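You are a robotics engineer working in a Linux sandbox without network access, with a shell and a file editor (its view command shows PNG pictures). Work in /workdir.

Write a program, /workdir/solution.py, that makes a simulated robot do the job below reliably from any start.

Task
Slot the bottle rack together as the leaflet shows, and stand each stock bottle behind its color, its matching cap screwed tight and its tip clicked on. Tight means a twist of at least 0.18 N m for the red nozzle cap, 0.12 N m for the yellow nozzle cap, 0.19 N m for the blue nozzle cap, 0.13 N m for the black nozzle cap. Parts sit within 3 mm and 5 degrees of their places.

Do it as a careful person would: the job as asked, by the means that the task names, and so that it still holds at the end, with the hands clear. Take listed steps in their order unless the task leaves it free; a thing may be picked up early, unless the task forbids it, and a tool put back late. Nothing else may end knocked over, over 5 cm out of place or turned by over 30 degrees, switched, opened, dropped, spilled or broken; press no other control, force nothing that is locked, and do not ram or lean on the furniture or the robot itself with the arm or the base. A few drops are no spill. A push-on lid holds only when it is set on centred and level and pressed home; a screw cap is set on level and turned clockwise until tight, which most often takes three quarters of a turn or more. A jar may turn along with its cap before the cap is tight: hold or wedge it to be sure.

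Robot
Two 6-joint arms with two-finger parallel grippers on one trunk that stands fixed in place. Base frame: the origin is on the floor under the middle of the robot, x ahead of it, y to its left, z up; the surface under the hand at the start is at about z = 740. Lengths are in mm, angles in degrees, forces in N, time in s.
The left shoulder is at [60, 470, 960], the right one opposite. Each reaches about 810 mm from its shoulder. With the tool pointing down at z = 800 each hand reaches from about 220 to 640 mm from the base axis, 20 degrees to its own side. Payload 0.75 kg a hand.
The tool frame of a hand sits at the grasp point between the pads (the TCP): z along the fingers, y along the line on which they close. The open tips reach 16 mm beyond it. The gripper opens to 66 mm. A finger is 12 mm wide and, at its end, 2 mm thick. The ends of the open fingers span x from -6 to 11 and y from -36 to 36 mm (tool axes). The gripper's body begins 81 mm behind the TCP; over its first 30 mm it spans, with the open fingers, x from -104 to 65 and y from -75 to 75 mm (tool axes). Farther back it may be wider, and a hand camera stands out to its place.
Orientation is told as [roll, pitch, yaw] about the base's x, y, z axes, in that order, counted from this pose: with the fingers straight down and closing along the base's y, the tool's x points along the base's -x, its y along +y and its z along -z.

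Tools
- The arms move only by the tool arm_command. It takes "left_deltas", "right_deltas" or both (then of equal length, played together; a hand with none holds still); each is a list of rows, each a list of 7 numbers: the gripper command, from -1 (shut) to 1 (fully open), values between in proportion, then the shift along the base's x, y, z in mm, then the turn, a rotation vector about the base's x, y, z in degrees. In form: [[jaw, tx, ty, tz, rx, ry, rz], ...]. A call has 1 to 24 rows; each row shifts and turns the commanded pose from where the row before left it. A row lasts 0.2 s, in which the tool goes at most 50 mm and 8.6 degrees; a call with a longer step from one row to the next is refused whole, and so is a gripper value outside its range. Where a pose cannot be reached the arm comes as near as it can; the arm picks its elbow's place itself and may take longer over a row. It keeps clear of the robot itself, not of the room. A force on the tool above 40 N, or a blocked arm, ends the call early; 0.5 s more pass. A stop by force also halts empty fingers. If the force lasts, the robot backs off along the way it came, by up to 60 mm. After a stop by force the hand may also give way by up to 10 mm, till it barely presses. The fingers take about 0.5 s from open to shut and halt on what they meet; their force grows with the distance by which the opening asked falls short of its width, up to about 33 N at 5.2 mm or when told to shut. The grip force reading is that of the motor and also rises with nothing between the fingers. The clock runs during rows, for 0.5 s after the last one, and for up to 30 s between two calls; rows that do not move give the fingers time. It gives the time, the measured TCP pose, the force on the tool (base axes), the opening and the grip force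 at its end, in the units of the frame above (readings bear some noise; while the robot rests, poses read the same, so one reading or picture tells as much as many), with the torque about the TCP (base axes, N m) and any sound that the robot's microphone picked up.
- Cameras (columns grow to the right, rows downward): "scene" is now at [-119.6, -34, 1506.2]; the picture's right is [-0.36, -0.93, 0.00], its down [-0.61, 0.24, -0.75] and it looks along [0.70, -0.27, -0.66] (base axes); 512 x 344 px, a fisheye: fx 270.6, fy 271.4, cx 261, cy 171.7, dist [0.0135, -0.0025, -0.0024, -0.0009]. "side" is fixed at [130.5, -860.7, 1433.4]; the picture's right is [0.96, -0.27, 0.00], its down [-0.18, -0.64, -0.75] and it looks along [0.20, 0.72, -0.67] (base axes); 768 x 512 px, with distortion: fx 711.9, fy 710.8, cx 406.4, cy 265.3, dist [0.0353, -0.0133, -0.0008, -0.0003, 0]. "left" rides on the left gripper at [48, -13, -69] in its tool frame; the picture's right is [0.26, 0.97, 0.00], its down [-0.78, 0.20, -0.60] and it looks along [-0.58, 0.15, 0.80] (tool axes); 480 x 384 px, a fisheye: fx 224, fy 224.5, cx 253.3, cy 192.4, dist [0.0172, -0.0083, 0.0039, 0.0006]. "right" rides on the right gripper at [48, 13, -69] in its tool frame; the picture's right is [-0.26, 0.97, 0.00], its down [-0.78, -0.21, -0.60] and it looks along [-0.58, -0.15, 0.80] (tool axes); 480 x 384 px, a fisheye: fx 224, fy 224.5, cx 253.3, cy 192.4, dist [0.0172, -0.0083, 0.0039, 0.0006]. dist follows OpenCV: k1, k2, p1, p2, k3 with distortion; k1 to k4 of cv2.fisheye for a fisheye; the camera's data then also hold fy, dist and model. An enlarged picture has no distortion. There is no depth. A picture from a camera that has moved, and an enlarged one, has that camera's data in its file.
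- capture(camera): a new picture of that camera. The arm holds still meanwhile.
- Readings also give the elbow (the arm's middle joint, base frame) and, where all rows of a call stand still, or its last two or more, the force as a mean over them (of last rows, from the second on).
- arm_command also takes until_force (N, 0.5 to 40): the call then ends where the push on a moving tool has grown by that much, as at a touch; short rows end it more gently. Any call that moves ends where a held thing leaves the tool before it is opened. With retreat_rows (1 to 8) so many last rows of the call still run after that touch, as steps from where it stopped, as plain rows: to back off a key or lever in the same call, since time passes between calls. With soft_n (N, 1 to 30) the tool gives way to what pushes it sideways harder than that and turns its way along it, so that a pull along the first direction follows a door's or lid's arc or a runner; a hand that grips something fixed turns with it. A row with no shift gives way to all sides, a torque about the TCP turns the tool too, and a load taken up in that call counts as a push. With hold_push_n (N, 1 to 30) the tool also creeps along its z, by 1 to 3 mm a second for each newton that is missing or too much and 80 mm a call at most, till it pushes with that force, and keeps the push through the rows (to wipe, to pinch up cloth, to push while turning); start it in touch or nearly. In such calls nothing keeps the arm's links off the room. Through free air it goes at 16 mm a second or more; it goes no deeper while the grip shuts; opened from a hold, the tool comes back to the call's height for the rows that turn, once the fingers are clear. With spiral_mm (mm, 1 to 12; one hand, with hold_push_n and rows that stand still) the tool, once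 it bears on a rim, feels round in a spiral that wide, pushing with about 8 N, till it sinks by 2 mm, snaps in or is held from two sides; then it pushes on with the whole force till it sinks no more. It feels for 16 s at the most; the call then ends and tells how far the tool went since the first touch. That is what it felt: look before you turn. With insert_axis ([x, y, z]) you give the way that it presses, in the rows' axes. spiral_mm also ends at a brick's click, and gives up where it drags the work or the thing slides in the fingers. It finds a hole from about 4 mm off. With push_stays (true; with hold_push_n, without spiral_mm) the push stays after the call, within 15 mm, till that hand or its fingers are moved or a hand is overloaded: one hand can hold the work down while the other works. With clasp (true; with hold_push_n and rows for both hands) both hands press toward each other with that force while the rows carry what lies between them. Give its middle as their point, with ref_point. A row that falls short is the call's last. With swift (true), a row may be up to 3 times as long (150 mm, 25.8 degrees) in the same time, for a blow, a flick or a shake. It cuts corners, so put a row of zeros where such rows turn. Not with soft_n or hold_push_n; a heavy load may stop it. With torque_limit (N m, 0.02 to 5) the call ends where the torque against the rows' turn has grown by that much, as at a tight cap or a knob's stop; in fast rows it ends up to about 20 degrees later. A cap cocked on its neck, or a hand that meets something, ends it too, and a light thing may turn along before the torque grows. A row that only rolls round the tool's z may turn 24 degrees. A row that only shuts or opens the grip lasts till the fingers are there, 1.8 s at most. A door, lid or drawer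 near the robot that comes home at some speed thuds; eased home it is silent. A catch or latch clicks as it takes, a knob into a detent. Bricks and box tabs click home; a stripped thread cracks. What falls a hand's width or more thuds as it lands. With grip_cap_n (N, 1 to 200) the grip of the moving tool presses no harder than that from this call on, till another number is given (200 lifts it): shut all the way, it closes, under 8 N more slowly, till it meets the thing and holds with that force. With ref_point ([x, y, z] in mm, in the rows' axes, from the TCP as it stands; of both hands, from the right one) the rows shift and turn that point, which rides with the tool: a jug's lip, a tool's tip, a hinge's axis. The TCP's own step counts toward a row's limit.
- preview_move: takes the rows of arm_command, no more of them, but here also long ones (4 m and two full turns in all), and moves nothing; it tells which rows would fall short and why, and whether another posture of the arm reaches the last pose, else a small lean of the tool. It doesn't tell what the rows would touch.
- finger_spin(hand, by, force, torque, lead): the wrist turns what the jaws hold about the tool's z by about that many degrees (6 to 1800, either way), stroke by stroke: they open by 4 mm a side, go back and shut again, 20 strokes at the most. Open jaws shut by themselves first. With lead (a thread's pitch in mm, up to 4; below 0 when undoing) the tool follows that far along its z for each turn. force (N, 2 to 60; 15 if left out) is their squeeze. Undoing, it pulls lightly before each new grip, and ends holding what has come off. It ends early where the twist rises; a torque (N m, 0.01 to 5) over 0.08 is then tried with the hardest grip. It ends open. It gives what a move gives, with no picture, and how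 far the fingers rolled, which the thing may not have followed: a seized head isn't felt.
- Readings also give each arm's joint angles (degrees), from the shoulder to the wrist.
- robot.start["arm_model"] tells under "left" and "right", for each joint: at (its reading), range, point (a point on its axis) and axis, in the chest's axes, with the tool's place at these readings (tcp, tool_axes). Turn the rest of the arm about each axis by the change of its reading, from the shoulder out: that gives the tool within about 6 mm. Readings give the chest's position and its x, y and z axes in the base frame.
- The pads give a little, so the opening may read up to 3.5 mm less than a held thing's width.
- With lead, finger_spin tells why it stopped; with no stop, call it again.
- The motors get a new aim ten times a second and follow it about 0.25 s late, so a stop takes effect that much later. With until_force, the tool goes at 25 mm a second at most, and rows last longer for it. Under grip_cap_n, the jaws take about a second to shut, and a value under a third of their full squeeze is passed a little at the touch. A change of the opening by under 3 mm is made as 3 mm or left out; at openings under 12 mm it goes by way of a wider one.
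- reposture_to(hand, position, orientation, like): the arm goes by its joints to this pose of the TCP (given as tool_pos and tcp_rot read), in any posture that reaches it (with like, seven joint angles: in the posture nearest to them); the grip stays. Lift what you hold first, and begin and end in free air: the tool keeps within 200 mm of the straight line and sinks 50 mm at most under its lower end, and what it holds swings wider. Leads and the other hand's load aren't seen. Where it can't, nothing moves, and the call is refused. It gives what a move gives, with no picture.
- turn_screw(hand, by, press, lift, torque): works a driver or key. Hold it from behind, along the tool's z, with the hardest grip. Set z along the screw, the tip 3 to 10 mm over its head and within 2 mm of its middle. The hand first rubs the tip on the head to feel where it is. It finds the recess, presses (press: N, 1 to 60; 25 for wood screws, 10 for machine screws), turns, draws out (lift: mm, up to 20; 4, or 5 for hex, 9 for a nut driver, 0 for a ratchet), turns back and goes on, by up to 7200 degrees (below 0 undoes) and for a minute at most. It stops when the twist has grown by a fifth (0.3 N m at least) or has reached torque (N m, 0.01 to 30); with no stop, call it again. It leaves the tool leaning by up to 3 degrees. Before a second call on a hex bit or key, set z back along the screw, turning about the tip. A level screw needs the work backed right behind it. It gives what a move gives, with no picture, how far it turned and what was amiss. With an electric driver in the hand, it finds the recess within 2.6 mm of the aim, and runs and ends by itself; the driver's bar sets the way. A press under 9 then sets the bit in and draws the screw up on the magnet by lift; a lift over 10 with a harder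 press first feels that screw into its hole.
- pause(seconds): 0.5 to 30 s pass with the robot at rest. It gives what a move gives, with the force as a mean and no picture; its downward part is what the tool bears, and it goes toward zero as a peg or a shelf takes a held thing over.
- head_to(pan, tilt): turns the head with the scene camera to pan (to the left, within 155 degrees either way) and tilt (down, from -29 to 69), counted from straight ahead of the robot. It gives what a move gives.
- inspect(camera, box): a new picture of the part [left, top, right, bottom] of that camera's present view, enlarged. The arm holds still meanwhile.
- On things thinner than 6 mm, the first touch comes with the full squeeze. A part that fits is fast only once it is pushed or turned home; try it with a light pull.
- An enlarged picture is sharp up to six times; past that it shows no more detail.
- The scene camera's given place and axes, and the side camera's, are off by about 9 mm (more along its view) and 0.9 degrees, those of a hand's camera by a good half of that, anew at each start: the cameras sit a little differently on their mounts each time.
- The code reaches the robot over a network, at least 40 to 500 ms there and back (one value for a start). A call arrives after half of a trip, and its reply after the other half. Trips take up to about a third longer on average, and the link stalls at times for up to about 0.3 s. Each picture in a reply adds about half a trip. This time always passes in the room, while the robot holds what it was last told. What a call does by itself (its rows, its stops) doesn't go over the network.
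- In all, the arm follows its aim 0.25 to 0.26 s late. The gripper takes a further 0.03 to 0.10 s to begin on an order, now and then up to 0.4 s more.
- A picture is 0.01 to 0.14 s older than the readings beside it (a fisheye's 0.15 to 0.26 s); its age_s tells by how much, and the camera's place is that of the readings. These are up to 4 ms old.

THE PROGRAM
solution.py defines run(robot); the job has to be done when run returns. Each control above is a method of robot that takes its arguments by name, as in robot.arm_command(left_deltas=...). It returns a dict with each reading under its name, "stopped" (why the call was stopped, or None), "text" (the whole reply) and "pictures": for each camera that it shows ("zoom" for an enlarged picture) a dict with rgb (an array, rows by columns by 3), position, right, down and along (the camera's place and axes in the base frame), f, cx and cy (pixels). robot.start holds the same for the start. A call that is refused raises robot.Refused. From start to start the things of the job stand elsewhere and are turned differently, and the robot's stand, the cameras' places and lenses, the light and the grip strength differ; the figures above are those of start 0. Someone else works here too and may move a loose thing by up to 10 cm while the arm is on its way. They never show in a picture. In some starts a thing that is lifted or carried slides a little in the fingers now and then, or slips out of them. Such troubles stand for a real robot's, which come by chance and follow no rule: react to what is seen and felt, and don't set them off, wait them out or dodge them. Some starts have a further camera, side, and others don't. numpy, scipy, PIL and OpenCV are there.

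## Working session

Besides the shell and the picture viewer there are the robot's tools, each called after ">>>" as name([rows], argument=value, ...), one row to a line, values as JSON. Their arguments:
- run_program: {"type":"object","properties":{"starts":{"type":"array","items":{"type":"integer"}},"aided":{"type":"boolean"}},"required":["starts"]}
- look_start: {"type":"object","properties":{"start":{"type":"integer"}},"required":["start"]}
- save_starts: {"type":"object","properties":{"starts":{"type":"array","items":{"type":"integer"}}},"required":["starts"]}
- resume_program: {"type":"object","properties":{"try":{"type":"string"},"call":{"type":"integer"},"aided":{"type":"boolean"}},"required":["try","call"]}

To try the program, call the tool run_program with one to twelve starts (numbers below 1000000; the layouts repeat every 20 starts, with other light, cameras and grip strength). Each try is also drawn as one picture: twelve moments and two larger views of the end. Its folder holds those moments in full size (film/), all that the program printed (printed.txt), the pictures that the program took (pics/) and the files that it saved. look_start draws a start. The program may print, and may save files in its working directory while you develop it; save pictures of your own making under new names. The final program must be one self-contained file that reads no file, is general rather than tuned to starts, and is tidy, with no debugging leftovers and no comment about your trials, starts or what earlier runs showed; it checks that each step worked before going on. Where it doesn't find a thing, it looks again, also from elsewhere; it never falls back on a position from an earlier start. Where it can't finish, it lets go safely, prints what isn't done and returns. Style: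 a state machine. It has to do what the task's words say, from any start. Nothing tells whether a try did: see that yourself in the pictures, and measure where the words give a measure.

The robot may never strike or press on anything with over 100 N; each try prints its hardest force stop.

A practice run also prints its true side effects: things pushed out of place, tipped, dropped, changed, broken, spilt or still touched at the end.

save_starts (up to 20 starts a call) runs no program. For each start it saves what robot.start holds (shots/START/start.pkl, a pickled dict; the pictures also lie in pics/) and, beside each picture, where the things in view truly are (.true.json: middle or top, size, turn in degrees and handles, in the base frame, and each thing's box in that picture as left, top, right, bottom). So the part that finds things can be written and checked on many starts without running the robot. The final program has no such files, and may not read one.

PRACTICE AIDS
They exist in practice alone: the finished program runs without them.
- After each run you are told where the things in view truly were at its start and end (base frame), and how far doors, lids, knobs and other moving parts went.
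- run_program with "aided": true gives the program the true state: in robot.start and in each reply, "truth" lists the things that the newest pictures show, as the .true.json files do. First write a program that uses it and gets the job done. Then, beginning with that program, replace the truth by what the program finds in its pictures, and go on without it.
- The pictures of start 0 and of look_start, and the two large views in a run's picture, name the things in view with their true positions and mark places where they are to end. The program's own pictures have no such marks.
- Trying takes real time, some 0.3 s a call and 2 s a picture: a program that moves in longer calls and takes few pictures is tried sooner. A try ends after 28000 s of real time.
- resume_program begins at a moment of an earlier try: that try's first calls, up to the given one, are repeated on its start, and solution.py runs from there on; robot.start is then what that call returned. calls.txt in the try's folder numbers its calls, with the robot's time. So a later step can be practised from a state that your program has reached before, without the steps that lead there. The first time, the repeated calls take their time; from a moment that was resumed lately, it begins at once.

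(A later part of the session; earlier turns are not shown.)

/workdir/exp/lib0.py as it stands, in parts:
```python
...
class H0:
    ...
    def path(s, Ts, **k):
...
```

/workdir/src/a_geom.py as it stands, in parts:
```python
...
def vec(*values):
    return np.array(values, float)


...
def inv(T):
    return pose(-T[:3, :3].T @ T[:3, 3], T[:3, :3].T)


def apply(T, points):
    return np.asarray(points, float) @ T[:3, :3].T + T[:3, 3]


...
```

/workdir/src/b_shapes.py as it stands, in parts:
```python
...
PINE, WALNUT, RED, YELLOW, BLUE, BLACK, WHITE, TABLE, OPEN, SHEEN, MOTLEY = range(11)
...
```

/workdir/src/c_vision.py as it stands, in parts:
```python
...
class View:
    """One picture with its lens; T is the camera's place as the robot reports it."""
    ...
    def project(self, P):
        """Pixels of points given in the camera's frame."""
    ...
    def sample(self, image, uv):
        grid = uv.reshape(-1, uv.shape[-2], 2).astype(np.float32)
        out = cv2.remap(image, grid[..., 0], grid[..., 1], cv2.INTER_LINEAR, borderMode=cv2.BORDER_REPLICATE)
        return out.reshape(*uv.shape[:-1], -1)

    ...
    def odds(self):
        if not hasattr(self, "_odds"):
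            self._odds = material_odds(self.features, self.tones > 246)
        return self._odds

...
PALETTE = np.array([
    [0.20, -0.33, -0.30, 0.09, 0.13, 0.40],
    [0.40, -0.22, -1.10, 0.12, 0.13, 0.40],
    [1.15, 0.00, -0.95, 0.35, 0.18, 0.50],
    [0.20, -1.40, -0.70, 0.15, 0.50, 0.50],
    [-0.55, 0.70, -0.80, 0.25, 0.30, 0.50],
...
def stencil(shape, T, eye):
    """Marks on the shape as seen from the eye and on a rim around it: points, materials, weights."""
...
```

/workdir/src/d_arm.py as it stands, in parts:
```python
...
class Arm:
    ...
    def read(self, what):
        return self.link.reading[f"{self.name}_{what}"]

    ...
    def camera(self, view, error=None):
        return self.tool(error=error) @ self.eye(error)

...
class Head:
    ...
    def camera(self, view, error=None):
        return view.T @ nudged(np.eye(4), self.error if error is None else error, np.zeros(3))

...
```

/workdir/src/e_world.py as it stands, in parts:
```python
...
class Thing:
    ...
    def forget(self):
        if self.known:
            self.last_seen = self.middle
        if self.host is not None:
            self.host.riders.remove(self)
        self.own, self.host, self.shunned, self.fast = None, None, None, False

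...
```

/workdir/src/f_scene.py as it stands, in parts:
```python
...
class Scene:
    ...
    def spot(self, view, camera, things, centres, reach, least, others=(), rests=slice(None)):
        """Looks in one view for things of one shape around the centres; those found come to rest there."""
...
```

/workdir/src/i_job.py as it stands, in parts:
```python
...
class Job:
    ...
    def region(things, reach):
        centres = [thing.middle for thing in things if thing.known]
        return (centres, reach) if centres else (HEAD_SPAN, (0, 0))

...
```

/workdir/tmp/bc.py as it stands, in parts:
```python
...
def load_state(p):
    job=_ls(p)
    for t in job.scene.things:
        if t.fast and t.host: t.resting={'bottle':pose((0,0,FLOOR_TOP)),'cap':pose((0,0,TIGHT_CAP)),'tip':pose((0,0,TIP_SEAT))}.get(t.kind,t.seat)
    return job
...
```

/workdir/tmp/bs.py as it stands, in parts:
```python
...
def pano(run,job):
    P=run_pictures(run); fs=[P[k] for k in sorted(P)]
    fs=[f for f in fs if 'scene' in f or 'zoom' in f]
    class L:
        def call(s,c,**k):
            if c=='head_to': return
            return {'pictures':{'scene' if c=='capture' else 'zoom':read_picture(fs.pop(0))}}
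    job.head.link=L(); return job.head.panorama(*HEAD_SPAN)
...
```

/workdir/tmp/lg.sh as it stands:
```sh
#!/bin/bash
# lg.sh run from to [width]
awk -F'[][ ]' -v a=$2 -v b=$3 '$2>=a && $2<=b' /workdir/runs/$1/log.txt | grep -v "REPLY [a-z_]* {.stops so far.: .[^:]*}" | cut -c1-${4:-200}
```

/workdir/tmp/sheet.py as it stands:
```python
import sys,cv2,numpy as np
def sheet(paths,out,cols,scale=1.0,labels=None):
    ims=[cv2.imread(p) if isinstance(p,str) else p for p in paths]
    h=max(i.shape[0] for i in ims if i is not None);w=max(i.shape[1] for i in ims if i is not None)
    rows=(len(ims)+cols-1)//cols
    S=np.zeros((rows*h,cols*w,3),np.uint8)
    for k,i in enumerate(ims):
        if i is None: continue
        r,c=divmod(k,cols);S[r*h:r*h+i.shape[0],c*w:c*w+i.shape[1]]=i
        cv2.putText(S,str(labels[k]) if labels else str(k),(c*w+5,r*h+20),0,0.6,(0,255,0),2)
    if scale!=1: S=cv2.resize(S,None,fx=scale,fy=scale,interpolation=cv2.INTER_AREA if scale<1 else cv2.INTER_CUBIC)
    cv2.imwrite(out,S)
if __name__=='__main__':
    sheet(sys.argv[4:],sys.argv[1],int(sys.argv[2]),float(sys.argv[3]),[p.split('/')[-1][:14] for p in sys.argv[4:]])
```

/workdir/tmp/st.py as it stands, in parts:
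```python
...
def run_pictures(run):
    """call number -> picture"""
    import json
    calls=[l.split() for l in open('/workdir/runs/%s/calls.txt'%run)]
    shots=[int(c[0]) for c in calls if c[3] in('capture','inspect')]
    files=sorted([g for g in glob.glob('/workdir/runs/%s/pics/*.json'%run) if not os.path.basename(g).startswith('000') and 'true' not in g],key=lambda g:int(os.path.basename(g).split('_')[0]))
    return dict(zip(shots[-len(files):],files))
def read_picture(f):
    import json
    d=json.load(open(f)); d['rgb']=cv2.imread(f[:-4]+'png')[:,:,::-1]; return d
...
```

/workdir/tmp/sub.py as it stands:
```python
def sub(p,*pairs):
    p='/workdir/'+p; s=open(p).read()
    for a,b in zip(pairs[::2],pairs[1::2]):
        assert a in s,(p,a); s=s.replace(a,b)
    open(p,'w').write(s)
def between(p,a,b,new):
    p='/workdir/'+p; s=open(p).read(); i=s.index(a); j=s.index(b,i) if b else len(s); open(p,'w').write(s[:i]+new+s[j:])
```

View /workdir/tmp/s.png

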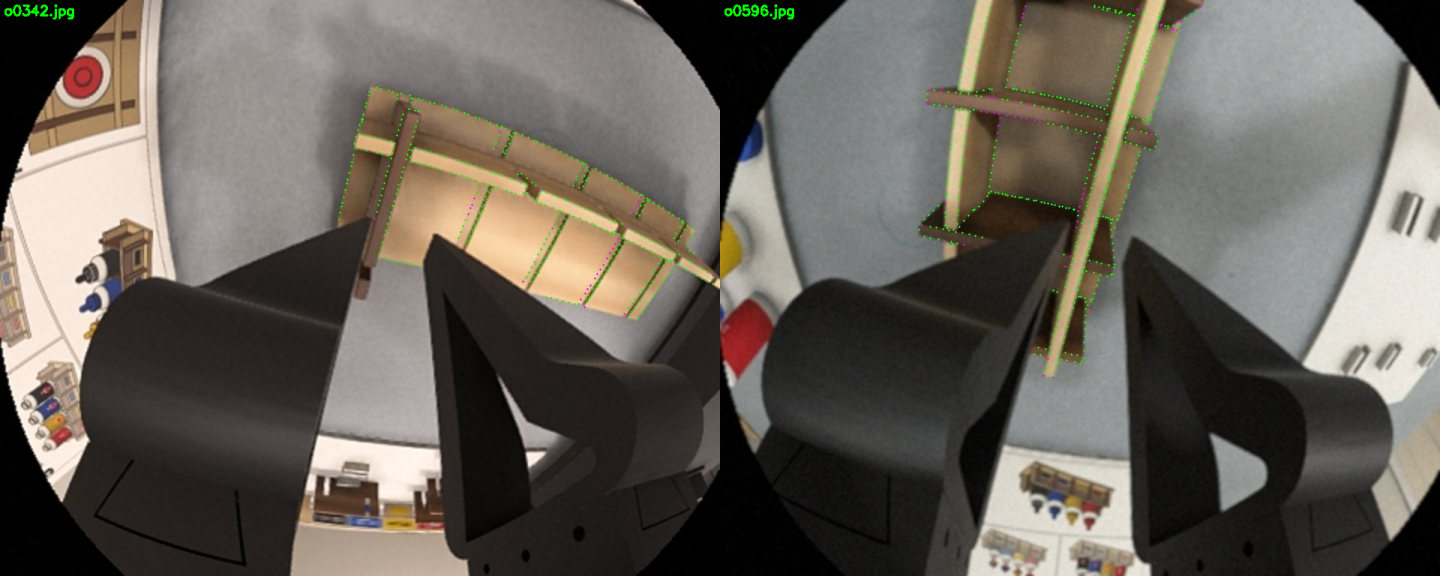

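```bash
cd /workdir && export OMP_NUM_THREADS=1 OPENBLAS_NUM_THREADS=1 && cat > tmp/t3.py <<'E'
__name__='x'
exec(open('/workdir/tmp/bs.py').read())
run='029_start188'
job=load_state('/workdir/runs/%s/state_0250.pkl'%run); v=pano(run,job); cam=job.head.camera(v)
uv=v.project(apply(inv(cam),vec(480,300,770))).astype(int)
a=v.rgb[uv[1]-170:uv[1]+170,uv[0]-200:uv[0]+200,::-1]
o=v.odds[uv[1]-170:uv[1]+170,uv[0]-200:uv[0]+200]
P=run_pictures(run); w=View(read_picture(P[278]),job.hands.left.cast)
print(job.head.cast,job.hands.left.cast)
for p in ((400,348,775),(405,294,775),(551,338,775)):
    u=v.project(apply(inv(cam),vec(*p))).astype(int); print(v.features[u[1],u[0]],v.odds[u[1],u[0]].round(2))
sheet([a,(o[...,[BLACK,WALNUT,RED]]*255).astype('uint8'),w.rgb[:,:,::-1],(w.odds[...,[BLACK,WALNUT,RED]]*255).astype('uint8')],'/workdir/tmp/s.png',2)
E
python tmp/t3.py; sed -n 96,108p src/c_vision.py
```

```text
[ 0.04 -0.11] [ 0.06 -0.1 ]
[ 0.17 -0.13 -1.04] [0.28 0.46 0.02 0.02 0.   0.2  0.02 0.  ]
[ 0.14 -0.09 -0.96] [0.2  0.2  0.02 0.02 0.   0.49 0.07 0.  ]
[ 0.15 -0.11 -0.99] [0.25 0.27 0.02 0.02 0.   0.38 0.05 0.  ]
    return out / out.sum(-1, keepdims=True)


def colour_cast(picture):
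    """The camera's tint, taken from the bright, nearly grey pixels."""
    view = View(picture)
    a, b, light = view.features[view.tones.max(-1) < 250].T
    bright = light > np.percentile(light, 80)
    tint = vec(0.03, -0.05)
    for reach in (0.2, 0.12, 0.06):
        grey = bright & (np.hypot(a - tint[0], b - tint[1]) < reach)
        if grey.sum() > 50:
            tint = vec(np.median(a[grey]), np.median(b[grey]))
```

View /workdir/tmp/s.png

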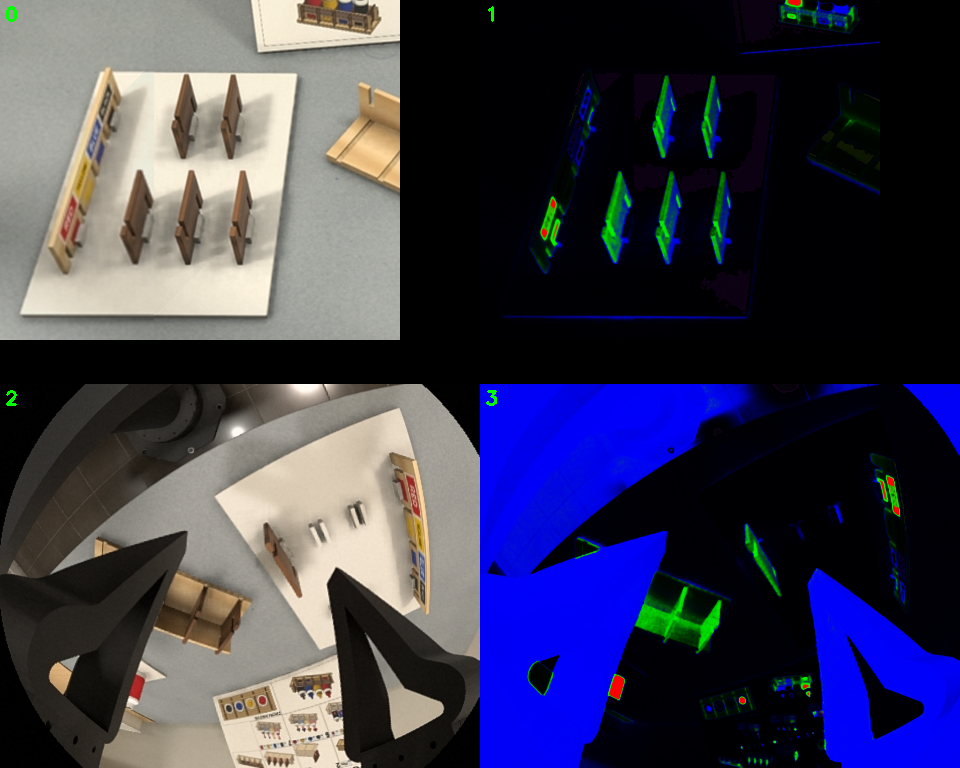

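```bash
cd /workdir && export OMP_NUM_THREADS=1 OPENBLAS_NUM_THREADS=1 && cat > tmp/t3.py <<'E'
__name__='x'
exec(open('/workdir/tmp/bs.py').read())
for run in sys.argv[1:]:
    run=os.path.basename(run)
    f=sorted(glob.glob('/workdir/runs/%s/state_*.pkl'%run))[1]; job=load_state(f); sc=job.scene; v=pano(run,job); cam=job.head.camera(v); F=[]
    for t in sc.dividers:
        if t.known:
            pts,m,w=stencil(t.shape,t.T,cam[:3,3]); F.append(v.sample(v.features,v.project(apply(inv(cam),pts[w>0]))[None])[0])
    s='%s %s'%(run[4:],np.median(np.vstack(F),0).round(2))
    for row in ((0.40,-0.22,-1.10,0.12,0.13,0.40),(0.32,-0.20,-1.10,0.13,0.10,0.40)):
        PALETTE[WALNUT]=row; job=load_state(f); sc=job.scene
        if hasattr(v,'_odds'): del v._odds
        for t in sc.dividers: t.forget()
        _f=find
        def find(*a,**k):
            global R
            a=list(a); a[6]=6; R=_f(*a,**k); return R
        sc.spot(v,cam,sc.dividers,*job.region([sc.rail],300),0.0,rests=slice(1)); find=_f
        s+=' | %.2f..%.2f next %.2f'%(R[0][0],R[4][0],R[5][0] if len(R)>5 else 0)
    print(s,flush=True)
E
(python tmp/t3.py runs/029_start18* runs/029_start191 > tmp/a.txt &  python tmp/t3.py runs/029_start19[3-9] runs/025_start17[13] > tmp/b.txt; wait); cat tmp/a.txt tmp/b.txt
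```

```text
start182 [ 0.21 -0.15 -1.06] | 0.72..0.32 next 0.20 | 0.78..0.71 next 0.31
start183 [ 0.2  -0.14 -1.17] | 0.71..0.63 next 0.33 | 0.80..0.74 next 0.38
start184 [ 0.19 -0.14 -1.01] | 0.66..0.54 next 0.41 | 0.75..0.69 next 0.29
start185 [ 0.19 -0.12 -1.08] | 0.59..0.30 next 0.23 | 0.69..0.63 next 0.12
start188 [ 0.16 -0.1  -0.96] | 0.54..0.40 next 0.13 | 0.64..0.58 next 0.38
start189 [ 0.22 -0.17 -1.15] | 0.67..0.62 next 0.33 | 0.78..0.72 next 0.14
start191 [ 0.18 -0.12 -1.07] | 0.63..0.56 next 0.25 | 0.76..0.67 next 0.00
start193 [ 0.18 -0.12 -1.1 ] | 0.64..0.54 next 0.00 | 0.74..0.68 next 0.23
start194 [ 0.27 -0.22 -1.29] | 0.75..0.71 next 0.00 | 0.79..0.73 next 0.00
start196 [ 0.2  -0.13 -1.12] | 0.72..0.64 next 0.31 | 0.80..0.75 next 0.30
start198 [ 0.18 -0.11 -1.03] | 0.59..0.51 next 0.15 | 0.72..0.66 next 0.22
start199 [ 0.18 -0.11 -1.1 ] | 0.66..0.47 next 0.26 | 0.77..0.67 next 0.23
start171 [ 0.16 -0.09 -1.05] | 0.56..0.41 next 0.15 | 0.68..0.59 next 0.29
start173 [ 0.18 -0.11 -1.05] | 0.65..0.54 next 0.23 | 0.75..0.68 next 0.29
```

```bash
cd /workdir && grep -n "STATE" runs/029_start184/log.txt | grep rail | cut -c1-110 | head -5; tmp/lg.sh 029_start184 262 322 135 | grep -v "BIAS\|REPLY"| head -70
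```

```text
239:[272 407] STATE TAKE slot in the rail 
244:[286 425] STATE FIT slot in the rail 
326:[362 545] STATE RECOVER slot in the rail the rail's notches do not catch the dividers
327:[364 548] STATE FIT slot in the rail 
428:[456 680] STATE RECOVER slot in the rail the rail's notches do not catch the dividers
[262 396]   go 13.0 al-0.4 pi-2.0 [-0.4 -0.3 15.9  0.1 -2.3 -0.1] [-3.0, 2.8, 6.4]
[263 397]   go 14.9 [-0.4 -0.5 14.2  0.1  0.4 -0.2] [-8.3, 11.2, 0.6]
[264 397]   look base 0.86/318 [-0.3 -0.   0.8 -0.1  0.1  0.2] | HELD 0.96/102 [ 0.3 -0.1 -1.4 -0.3  0.6  0. ] [205]
[265 399]   go 7.9 al-0.3 pi0.0 ya0.0 [-0.4 -0.   8.5  0.  -0.1  0.1] [-6.0, 7.7, 1.9]
[266 401]   go 2.5 al-0.2 pi0.0 ya0.0 [ 0.6 -0.5  3.  -0.1 -0.3  0. ] [-0.1, -1.3, 3.6]
[267 402]   go -3.0 al0.3 pi0.0 ya0.0 [ 2.9 -0.4  0.9 -0.1 -0.3  0.3] [-2.7, 2.9, 4.7]
[271 407] STATE CHECK slot in divider 5 
[272 407]   look base 0.89/475 [ 0.9 -0.6  0.6 -0.2  0.1  0.7] | divider 0.94/85 [ 1.9 -1.3  1.3 -0.   0.5  1. ] [280]
[272 407] check divider [-0.1 -0.1  0.4] 0.5
[272 407] STATE CHOOSE  
[272 407] STATE TAKE slot in the rail 
[272 407] plan rail 0 left 1.9 6.0 [-8. 48. 67.  1. 65. -2.] [ 46.  44.  73.   1.  63. -83.] 0
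[274 412]   look rail 0.98/175 [-1.  -0.2 -0.1  0.2 -0.2  0.2] [102]
[276 414]   look rail 0.93/201 [ 1.6 -0.5 -0.  -0.3 -0.1  0.3] [107]
[284 422]   shut rail 5.0 27.9
[286 425] STATE FIT slot in the rail 
[288 430]   look base 0.89/300 [ 1.  -0.7  0.7 -0.1 -0.1 -0.1] | HELD 0.74/101 [ 0.5 -0.2 -2.7 -0.4  1.6 -0.3] [183]
[289 432]   go 59.0 al3.0 ac1.5 ro6.0 [ 1.8 -0.9 58.3  5.7  0.2 -0.2] [7.5, -9.4, -3.3]
[290 432]   look base 0.87/293 [-0.3  0.2  0.7 -0.1  0.1  0. ] | HELD 0.85/104 [ 0.1 -0.4 -1.3  0.2  1.1 -0.2] [183]
[291 434]   hover [ 3.2  1.2 57.1  5.9 -0.5  0. ]
[292 436]   go 46.5 al3.0 ac1.5 ro6.0 [ 1.3  0.1 46.7  6.2 -0.   0.3] [2.0, 0.0, 3.0]
[293 437]   go 43.2 al3.0 ac1.5 ro6.0 [ 1.1  0.2 44.5  6.3  0.1  0.3] [1.6, 0.0, 2.5]
[294 439]   go 43.5 al3.0 [ 1.5 -0.9 43.6 -0.   0.   0.2] [-8.6, 7.4, 0.3]
[295 441]   wriggle 31.0 al2.5 pi5.0 [ 0.9 -0.6 31.2  0.2  5.   0.2] [9.1, -9.8, -2.6]
[296 441]   look base 0.69/227 [-0.2  0.1  0.7 -0.1  0.   0. ] | HELD 0.74/100 [ 0.7 -0.3 -2.4 -0.4  2.1 -0.2] [100, 104]
[297 444]   wriggle 25.0 al2.5 pi5.0 [ 2.6  0.8 27.3  0.4  5.   0.1] [7.5, -8.0, -2.1]
[298 446]   go 18.5 al2.5 pi5.0 [ 3.   0.4 20.   0.2  4.9  0.2] [1.2, -1.5, 5.0]
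[299 447]   go 18.5 al-2.0 pi5.0 [ 0.6  0.3 19.7  0.2  5.   0.1] [6.2, -8.5, -3.7]
[300 449]   go 18.5 al-5.0 pi5.0 [-3.1  0.1 19.9  0.2  5.   0. ] [5.6, -9.1, -2.8]
[301 451]   go 18.5 al-8.0 pi5.0 [-6.7  0.2 20.4  0.2  5.   0.1] [4.1, -5.5, -3.9]
[302 452]   go 13.0 al-3.0 pi3.0 [-7.   1.1 17.2  0.3  3.5  0.2] [1.7, -2.4, 11.5]
[303 454]   go 13.0 al-3.0 pi1.0 [-5.5  1.7 20.5  0.5  1.1  0.2] [-5.3, 5.3, 12.4]
[304 455]   go 16.5 al-2.0 [-4.9  0.8 22.6  0.3  0.4  0.2] [6.0, -6.7, -0.7]
[305 456]   go 17.5 al-2.0 [-4.7  0.8 22.5  0.3  0.3  0.3] [6.6, -6.3, -0.9]
[306 457]   go 17.5 al-0.0 [-3.9  1.3 22.6  0.5  0.2  0.4] [4.6, -1.9, -3.1]
[307 458]   go 17.5 al3.0 [-2.2  1.2 22.5  0.3  0.2  0.6] [-7.2, 9.1, 3.6]
[308 460]   go 17.5 al6.0 [-2.1  1.3 22.5  0.3  0.2  0.6] [-5.6, 9.5, 6.4]
[309 462]   go 17.5 al-0.0 [-2.4  0.6 22.7  0.2  0.2  0.3] [-0.9, 0.1, -1.3]
[310 464]   go 17.5 al-3.0 [-2.6  0.8 22.7  0.2  0.1  0.1] [1.1, -1.8, -2.4]
[311 466]   go 17.5 al-6.0 [-4.2  0.6 22.7  0.2  0.1  0. ] [1.5, -2.9, -0.6]
[312 468]   wriggle 31.0 al3.5 pi5.0 [ 2.7  1.  31.2  0.1  4.9  0.5] [2.2, -1.3, -4.2]
[313 468]   look base 0.73/232 [ 0.5 -0.5  1.  -0.2  0.1  0. ] | HELD 0.64/101 [ 1.2 -0.2 -2.7 -0.3  2.3 -0.1] [102]
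[314 470]   wriggle 25.0 al3.5 pi5.0 [ 3.7  1.  28.6  0.3  4.9  0.2] [6.8, -7.3, -2.0]
[315 472]   go 18.5 al3.5 pi5.0 [ 3.6  1.1 20.7  0.5  4.9  0.4] [-0.1, 0.1, 5.5]
[316 474]   go 18.5 al-2.0 pi5.0 [ 0.3 -0.7 20.8  0.3  4.8 -0.2] [2.7, -5.7, -3.1]
[317 475]   go 18.5 al-5.0 pi5.0 [-2.1 -0.4 20.9  0.3  4.9 -0.2] [7.0, -7.9, -1.3]
[318 477]   go 18.5 al-8.0 pi5.0 [-3.4 -0.7 21.1  0.3  4.8 -0.3] [7.4, -10.1, -1.8]
[319 478]   go 13.0 al-3.0 pi3.0 [-4.8  0.1 16.8  0.4  3.4  0. ] [-2.3, 1.3, 7.7]
[320 480]   go 13.0 al-3.0 pi1.0 [-3.3 -0.1 19.8  0.4  1.2 -0.2] [-4.6, 3.6, 11.5]
[321 481]   go 16.5 al-2.0 [-2.5  0.1 21.7  0.4  0.1 -0.1] [4.4, -5.1, -1.6]
[322 482]   go 17.5 al-2.0 [-2.3 -0.4 21.8  0.3  0.1 -0.2] [0.7, -0.6, -2.6]
```

```bash
cd /workdir && python - <<'E'
import sys; sys.path.insert(0,'tmp')
from sub import *
sub('src/c_vision.py','[0.40, -0.22, -1.10, 0.12, 0.13, 0.40]','[0.30, -0.18, -1.10, 0.13, 0.10, 0.40]')
E
grep "BIAS rail" runs/029_start184/log.txt | awk '{printf "%s ", $0}' | sed 's/  BIAS rail//g' | cut -c1-900; echo; for r in runs/029_* runs/025_*; do echo -n "$(basename $r | cut -c1-3,10-): "; awk '/STATE FIT slot in the rail/{f=1} /STATE (CHECK|RECOVER|PUT)/{if(f)printf "%s; ",$4; f=0} f&&/wriggle 25/{printf "w"} f&&/BIAS rail/{match($0,/\[[-0-9. ]*\] \[[-0-9. ]*\]$/); split(substr($0,RSTART+1),a," "); printf "%s ",a[1]}' $r/log.txt | cut -c1-100; echo; done | grep -v '^$'; python tmp/sheet.py tmp/s.png 2 0.75 runs/029_start184/o0296.jpg runs/029_start184/o0313.jpg
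```

```text
[288 430]  [-15.   -1.4   1.9] [-15.2  -1.   -0.8] [290 432]  [-15.1  -0.2   0.8] [-15.5   0.2  -0.5] [296 441]  [-14.9  -0.1   3.1] [-15.2   0.3   0.8] [313 468]  [-15.5  -0.5   2. ] [-15.4  -0.2  -0.7] [330 494]  [-15.    0.    1.4] [-15.3   0.3  -1.5] [347 521]  [-15.9  -0.9   1.1] [-15.8  -0.7  -1.9] [366 549]  [-14.2  -0.2   0.1] [-14.4   0.   -2.7] [368 551]  [-15.   -0.1   0.5] [-14.5   0.6  -2.8] [380 566]  [-15.2  -1.    0.5] [-14.7  -0.2  -3.1] [382 567]  [-15.1  -0.6   0. ] [-14.8  -0.   -3.4] [390 579]  [-15.   -0.2   0.7] [-15.6   0.1  -2.5] [407 605]  [-15.3   0.5   0.4] [-15.5   0.6  -2.6] [424 631]  [-13.7  -0.2  -0.2] [-13.9  -0.   -3.1] [441 657]  [-14.6   0.1   0.2] [-15.    0.3  -3.1] [460 684]  [-14.6  -0.9  -0.6] [-14.6  -0.7  -4.6] [462 686]  [-15.8  -0.4  -0.5] [-14.9   0.3  -5. ] [475 703]  [-15.1  -0.3   0.1] [-15.3  -0.1  -3.6] [492 728]  [-15.4  -0.2   0.2] [-

029182: 1.8 1.4 2.4 2.3 2.8 w1.9 w3.2 CHECK; 
029183: -0. -0.5 0.1 w0.8 CHECK; 
029184: -15. -15.1 -14.9 w-15.5 w-15. w-15.9 wRECOVER; -14.2 -15. -15.2 -15.1 -15. w-15.3 w-13.7 w-14.6 wREC
029185: 0. -0.1 -0.1 w0.7 CHECK; -0.2 0. -1.1 w-1.5 CHECK; 
029188: 
029189: 0.3 0.1 -0. w0.4 CHECK; 
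029191: 0.3 -0.1 0.6 w1.1 CHECK; 2.4 3.2 4.5 w5.1 w2.3 w5. CHECK; 
029193: 1. -0. -0.6 w-0.7 CHECK; 
029194: 
029196: 0.5 0.8 0.8 w-1. CHECK; 
029198: 0.5 0.9 -0. w-0.1 CHECK; 
029199: 1. 1. 1.4 w1.8 CHECK; 1.3 0.6 0.8 w3.7 CHECK; 0. 0.6 -0.6 w0.5 CHECK; 0.2 -0.7 0.4 w1.3 CHECK; 0. -0
025161: 1.3 0.8 1. w-0.4 CHECK; 
025163: 0.3 0.5 -0.2 -0.3 1.3 w-0.4 CHECK; 
025164: 
025166: -0.4 -0.7 -1. w-0.8 CHECK; 
025168: -0.8 -0.2 -0.9 w-0.7 CHECK; 
025169: 0.4 -0.2 -0.3 w0.5 CHECK; 
025171: 1.4 1.2 1.4 1. w0.2 CHECK; 
025173: 
025174: 0.4 0.5 -0.2 w-1.8 CHECK; 
025176: 0.7 0.5 -0.3 w-0.5 CHECK; 
025178: 1.4 0.6 0.2 w1.9 CHECK; 
025179: -1. 0.2 -0.5 w0.5 CHECK; 
```

View /workdir/tmp/s.png

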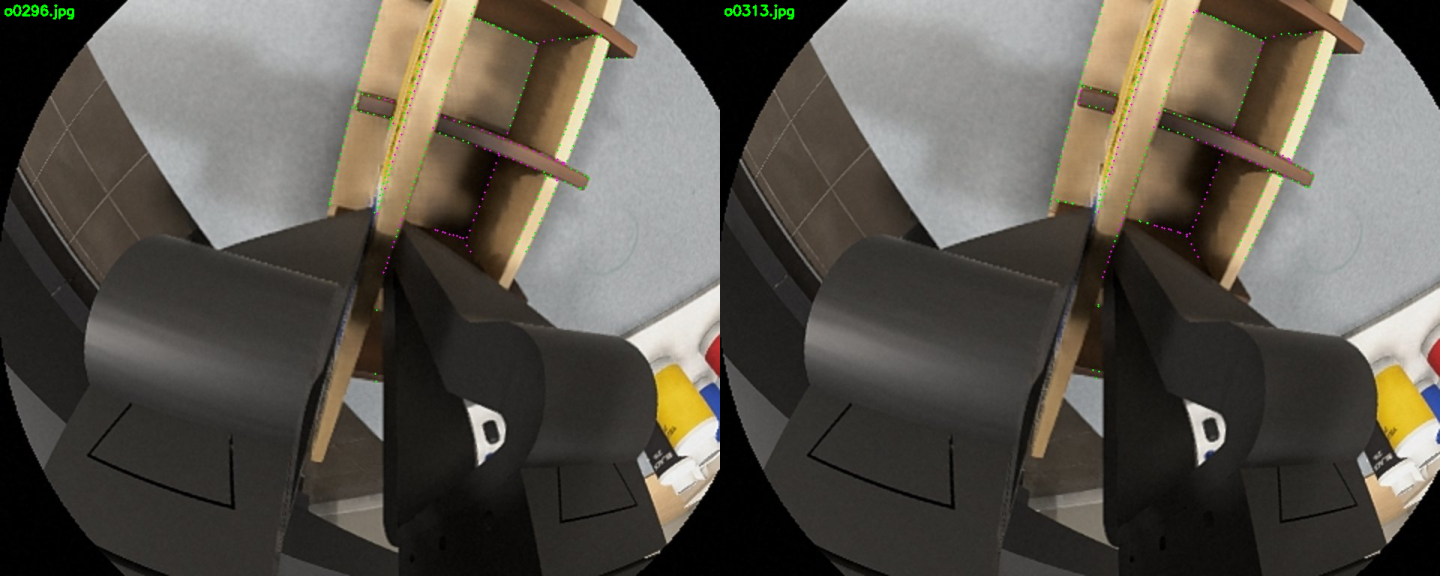

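```bash
cd /workdir && wc -l src/*.py && cat src/i_job.py
```

```text
   157 src/a_geom.py
   245 src/b_shapes.py
   428 src/c_vision.py
   291 src/d_arm.py
   279 src/e_world.py
   152 src/f_scene.py
   271 src/g_plan.py
   481 src/h_skills.py
   293 src/i_job.py
  2597 total


# ---------------------------------------------------------------- the job

State = enum.Enum("State", "SURVEY CHOOSE FIND EXAMINE SHIFT_RACK TAKE FIT PUT_ASIDE SCREW CHECK INSPECT CENTRE RECOVER FINISH DONE")
Step = collections.namedtuple("Step", "title parts host seat")
MOST_TRIES, MOST_TROUBLES = 8, 40


class Job:
    """The state machine. Each state is a method that returns the next state."""

    def __init__(self, robot):
        self.link, self.scene = Link(robot), Scene()
        self.hands, self.head = Hands(self.link, self.scene), Head(self.link)
        self.planner = self.hands.planner
        self.step = self.part = self.arm = self.trouble = None
        self.doubtful, self.passed, self.places = set(self.scene.tips.values()), set(), []
        self.tries, self.troubles, self.fittings = collections.Counter(), 0, 0

    def run(self, state=State.SURVEY):
        while state is not State.DONE:
            checkpoint(self, state)  # dev
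            try:
                state = getattr(self, state.name.lower())()
            except Trouble as trouble:
                print(f"Trouble: {trouble}")
                self.trouble, self.troubles = trouble, self.troubles + 1
                state = State.DONE if state is State.FINISH else State.RECOVER if self.troubles < MOST_TROUBLES else State.FINISH

    def may_try(self, what, most=MOST_TRIES):
        self.tries[what] += 1
        return self.tries[what] <= most

    def open_steps(self):
        """What is still to do, in the leaflet's order; the cells far from the right arm come first."""
        scene, base = self.scene, self.scene.base
        colours = sorted(COLORS, key=lambda c: base.known and -np.linalg.norm(apply(base.T, (CELLS[c], 0, 0)) - self.hands.right.chain.shoulder))
        taken = [thing.seat[0, 3] for thing in scene.dividers if thing.fast]
        spare = [thing for thing in scene.dividers if not thing.fast]
        steps = [Step(f"slot in divider {k}", spare, base, pose((x, 0, GROOVE_FLOOR), rot_z(90)))
                 for k, x in enumerate(STATIONS, 1) if x not in taken]
        steps += [Step("slot in the rail", [scene.rail], base, pose((0, -HALF_SPAN, FLOOR_TOP)))] * (not scene.rail.fast)
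        steps += [Step(f"stand the {c} bottle in the rack", [scene.bottles[c]], base, pose((CELLS[c], 0, FLOOR_TOP)))
                  for c in colours if not scene.bottles[c].fast]
        steps += [Step(f"set the {c} cap on", [scene.caps[c]], scene.bottles[c], pose((0, 0, LOOSE_CAP)))
                  for c in colours if scene.caps[c].host is None]
        steps += [Step(f"screw the {c} cap tight", [scene.caps[c]], scene.bottles[c], pose((0, 0, TIGHT_CAP)))
                  for c in colours if not scene.caps[c].fast]
        return steps + [Step(f"click the {c} tip on", [scene.tips[c]], scene.caps[c], pose((0, 0, TIP_SEAT)))
                        for c in colours if not scene.tips[c].fast]

    def survey(self):
        """Finds the parts from the head, and calibrates head and arms against them."""
        scene, head = self.scene, self.head
        for arm in self.hands.arms:
            arm.repost(self.hands.parking(arm))
        view = head.panorama(*HEAD_SPAN)
        for thing in 2 * [scene.base, scene.rail, *scene.bottles.values()]:
            if not thing.known:
                scene.spot(view, view.T, [thing], HEAD_SPAN, (0, 0), 0.5 if thing.round else 0.35, rests=slice(1))
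        if not scene.base.known:
            raise Trouble("the rack's base is not to be seen")
        scene.table = Table(view, view.T, scene.known)
        scene.spot(view, view.T, scene.dividers, *self.region([scene.rail], 300), 0.4, rests=slice(1))
        scene.table = Table(view, view.T, scene.known)
        for cap in scene.caps.values():
            scene.spot(view, view.T, [cap], *self.region(scene.bottles.values(), 280), 0.5, rests=slice(1))
        marks = scene.known
        survey = Survey([head, *self.hands.arms], marks)
        survey.absorb(head, view, marks)
        for arm, near in ((self.hands.right, scene.caps.values()), (self.hands.left, scene.dividers)):
            self.calibrate(survey, arm, marks, [thing for thing in near if thing.known] or [scene.base])
        for thing in marks:
            thing.rest(thing.own)
        scene.table = Table(view, head.camera(view), marks)
        for tip in scene.tips.values():
            scene.spot(view, head.camera(view), [tip], *self.region(scene.caps.values(), 170), 0.48)
        self.tries["surveyed"] = 1
        return State.CHOOSE

    @staticmethod
    def region(things, reach):
        centres = [thing.middle for thing in things if thing.known]
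        return (centres, reach) if centres else (HEAD_SPAN, (0, 0))

    def calibrate(self, survey, arm, marks, near):
        """Shows the arm's camera the things from several sides."""
        seated, good = False, 0
        sides = [(0, 0, 0), (-110, 0, 0), (0, 25, 60), (0, 25, -60), (100, 0, 0)]
        views = [(near, side) for side in sides] + [([self.scene.base], side) for side in sides]
        for k, (things, side) in enumerate(views):
            T = self.planner.vantage(arm, np.mean([thing.middle for thing in things], 0), 130, *side)
            if T is None or (good >= 6 and k > len(sides)):
                continue
            self.hands.travel(arm, T)
            view = arm.picture()
            seated = seated or survey.seat_camera(arm, view)
            good += bool(survey.absorb(arm, view, marks, 380))
            note("calibrate", arm.name, k, seated, good, arm.error.round(1), np.sqrt(np.diag(survey.P))[survey.blocks[arm]][:6].round(2))  # dev
        if good < 3:
            raise Trouble(f"the {arm.name} hand's camera could not be calibrated")

    def choose(self):
        """Picks the next step and the part for it."""
        scene, steps = self.scene, self.open_steps()
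        if not scene.base.known:
            self.part = scene.base
            return State.FIND
        if not steps:
            return State.INSPECT
        self.step = steps[0]
        if not scene.base.riders and self.rack_cost() > self.planner.rack_places()[0][0] + 15 and self.may_try("shift", 4):
            return State.SHIFT_RACK
        if not self.may_try(self.step.title):
            return State.FINISH
        place = apply(self.step.host.T, self.step.seat[:3, 3])
        self.step.parts.sort(key=lambda part: np.linalg.norm(part.middle - place) + 500 * (not part.stands) if part.known else math.inf)
        self.part = self.step.parts[0]
        if not self.part.known:
            return State.FIND
        if self.part.host is self.step.host and self.part.kind == "cap":
            return State.SCREW
        return State.EXAMINE if self.part in self.doubtful else State.TAKE

    def find(self):
        """Looks for the missing part near where it was, then from the head, then all over the table."""
        part, scene = self.part, self.scene
        kin = [thing.middle for thing in scene.known if thing.kind == part.kind and thing.host is None]
        likely = part.last_seen if part.last_seen is not None else np.mean(kin or [TABLE_MIDDLE], 0)
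        grid = sorted((vec(x, y, MAT_TOP) for y in (-330, -130, 70, 270, 470) for x in (290, 480)), key=lambda at: np.linalg.norm(at - likely))
        if not self.search_around(vec(*likely[:2], MAT_TOP), (0, 90, -90)):
            for arm in self.hands.arms:
                self.hands.park(arm)
            view = self.head.panorama(*HEAD_SPAN)
            if not (scene.spot(view, self.head.camera(view), [part], HEAD_SPAN, (0, 0), 0.6) or any(self.search_around(at, (0,)) for at in grid)):
                print(f"The {part.name} is nowhere to be found.")
                return State.FINISH
        return State.EXAMINE

    def search_around(self, centre, spins):
        for arm in self.hands.look_down_on(centre, 190, spins):
            view = arm.picture()
            if self.scene.spot(view, arm.camera(view), [self.part], [centre], 190, 0.55, [arm.fingers()]):
                return True
        return False

    def examine(self):
        self.hands.examine(self.part)
        self.doubtful.discard(self.part)
        return State.CHOOSE if self.part is self.scene.base else State.TAKE

    def rack_cost(self):
        T = self.scene.base.T
        return float(self.planner.rack_costs(T[0, 3:], T[1, 3:], vec(heading(T[:3, 0])))[0])

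    def shift_rack(self):
        """Moves the base to where both arms can work on it."""
        base, options = self.scene.base, []
        for cost, goal in self.planner.rack_places():
            if options and cost > min(option[0] for option in options):
                break
            way = self.planner.sweep(base.T, goal)
            plan = way and self.planner.grasp(base, [goal], way)
            if plan:
                options.append((cost + 0.3 * plan.cost + 0.06 * abs(wrap(heading(goal[:3, 0]) - heading(base.T[:3, 0]))), plan, way))
        if options:
            _, plan, way = min(options, key=lambda option: option[0])
            self.arm, self.part = plan.arm, base
            note("rack", plan.arm.name, plan.goal[:3, 3], heading(plan.goal[:3, 0]), plan.cost, min(o[0] for o in options), self.rack_cost())  # dev
            if self.hands.take(base, plan):
                self.hands.carry_base(plan.arm, way)
        return State.CHOOSE

    def take(self):
        """Takes a part that can go straight to its place, or else one that has to be turned or passed on first."""
        goal = self.step.host.T @ self.step.seat
        parts = [part for part in self.step.parts if part.known]
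        for rest, self.part in itertools.product([None] + self.part.rests()[:1 + self.part.round], parts):
            for self.places in [[]] if rest is None else filter(None, self.planner.stopovers(self.part, rest, goal)):
                plan = self.planner.grasp(self.part, self.places or [goal])
                if plan:
                    self.arm, self.fittings = plan.arm, 0
                    note("plan", self.part.name, len(self.places), plan.arm.name, round(plan.cost, 1), plan.width, plan.arm.solve(self.part.T @ plan.spin @ inv(plan.grip)).round(), plan.arm.solve(plan.goal @ inv(plan.grip)).round(), round(angle_between(plan.grip[:3, 2], -UP)))  # dev
                    return State.CHOOSE if not self.hands.take(self.part, plan) else State.PUT_ASIDE if self.places else State.FIT
        raise Lost(parts[0], "can't be taken as it lies")

    def fit(self):
        hands, arm, (_, _, host, seat) = self.hands, self.arm, self.step
        self.fittings += 1
        if self.part.kind == "bottle":
            hands.stand_in(arm, seat)
        elif self.part.kind == "cap":
            hands.set_on(arm, host, seat)
        elif self.part.kind == "tip":
            hands.click_on(arm, host, seat)
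        elif self.part.kind == "rail":
            hands.slot_rail(arm, seat)
        else:
            hands.slot_divider(arm, seat)
        return State.CHECK

    def put_aside(self):
        self.hands.put_aside(self.arm, self.places)
        return State.CHOOSE

    def screw(self):
        self.arm = self.hands.left
        screwing = Screwing(self.hands, self.part)
        screwing.take_places()
        if screwing.in_cell:
            screwing.tighten_in_cell(screwing.run_down())
            return State.CHECK
        screwing.tighten_aloft(screwing.run_down())
        self.part.fasten(self.step.seat)
        self.step, self.part, self.fittings = self.open_steps()[0], screwing.bottle, 0
        return State.FIT

    def check(self):
        """Looks whether the part just left really sits in its place. A click or a tight thread tells more than a picture."""
        part, seat = self.part, self.step.seat
        if not self.hands.review(part, self.arm):
            raise Lost(part)
        miss, tilt = part.seat[:3, 3] - seat[:3, 3], angle_between(part.seat[:3, 2], UP)
        note("check", part.name, miss.round(1), round(tilt, 1))  # dev
        felt = part.kind == "tip" or seat[2, 3] == TIGHT_CAP
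        if not felt and (np.abs(miss).max() > (4.0 if part.round else 2.3) or tilt > (8 if part.round else 3)):
            part.rest(part.T)
            raise Trouble(f"the {part.name} does not sit in its place")
        if felt or part.kind != "cap":
            part.fasten(seat)
        else:
            part.seat = seat
        return State.CHOOSE

    def inspect(self):
        """Looks each finished bottle over once more."""
        self.arm = self.hands.left
        self.hands.park(self.hands.right)
        for colour in [colour for colour in COLORS if colour not in self.passed]:
            self.part = self.scene.caps[colour]
            capping = Capping(self.hands, self.part)
            capping.arrive()
            if not self.hands.review(self.scene.tips[colour], self.arm):
                raise Lost(self.scene.tips[colour])
            note("inspect", colour, (capping.astray @ self.scene.base.T[:3, :3]).round(1))  # dev
            audit(self, colour)  # dev
            if np.linalg.norm(capping.astray) > 1.7 and self.may_try(f"centre {colour}", 3):
                return State.CENTRE
            self.passed.add(colour)
        return State.FINISH

    def centre(self):
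        Capping(self.hands, self.part).centre()
        return State.INSPECT

    def recover(self):
        """Gets the hands clear and the picture of things right after a trouble."""
        if not self.tries["surveyed"]:
            return State.SURVEY if self.may_try("survey", 2) else State.FINISH
        for arm in reversed(self.hands.arms):
            if arm.held and not arm.grips:
                print(f"The {arm.held.name} has slipped from the fingers.")
                arm.held.last_seen, arm.held = arm.load[:3, 3], None
            if arm.tool()[2, 3] < 1000:
                self.hands.withdraw(arm)
                with contextlib.suppress(Trouble):
                    arm.repost(arm.tool(), arm.q)
        lost = self.trouble.thing if isinstance(self.trouble, Lost) else None
        if self.arm and self.arm.held:
            if not self.may_try(self.step.title):
                return State.FINISH
            return State.FIT if self.fittings in (1, 2) and self.part is not self.scene.base and not isinstance(self.trouble, (Lost, Awkward)) else State.PUT_ASIDE
        if lost and lost.known and (lost.host is None or not self.hands.review(lost)):
            lost.forget()
        return State.CHOOSE

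    def finish(self):
        """Tells what is left undone, puts down what is still held and takes the hands away."""
        steps = self.open_steps()
        print("Not done: " + "; ".join(step.title for step in steps) if steps else "The rack is together and filled.")
        if self.tries["surveyed"]:
            for arm in self.hands.arms:
                if arm.held:
                    self.hands.put_aside(arm)
            for arm in reversed(self.hands.arms):
                self.hands.park(arm)
        return State.DONE


def run(robot):
    return develop(robot)  # dev
    Job(robot).run()
```

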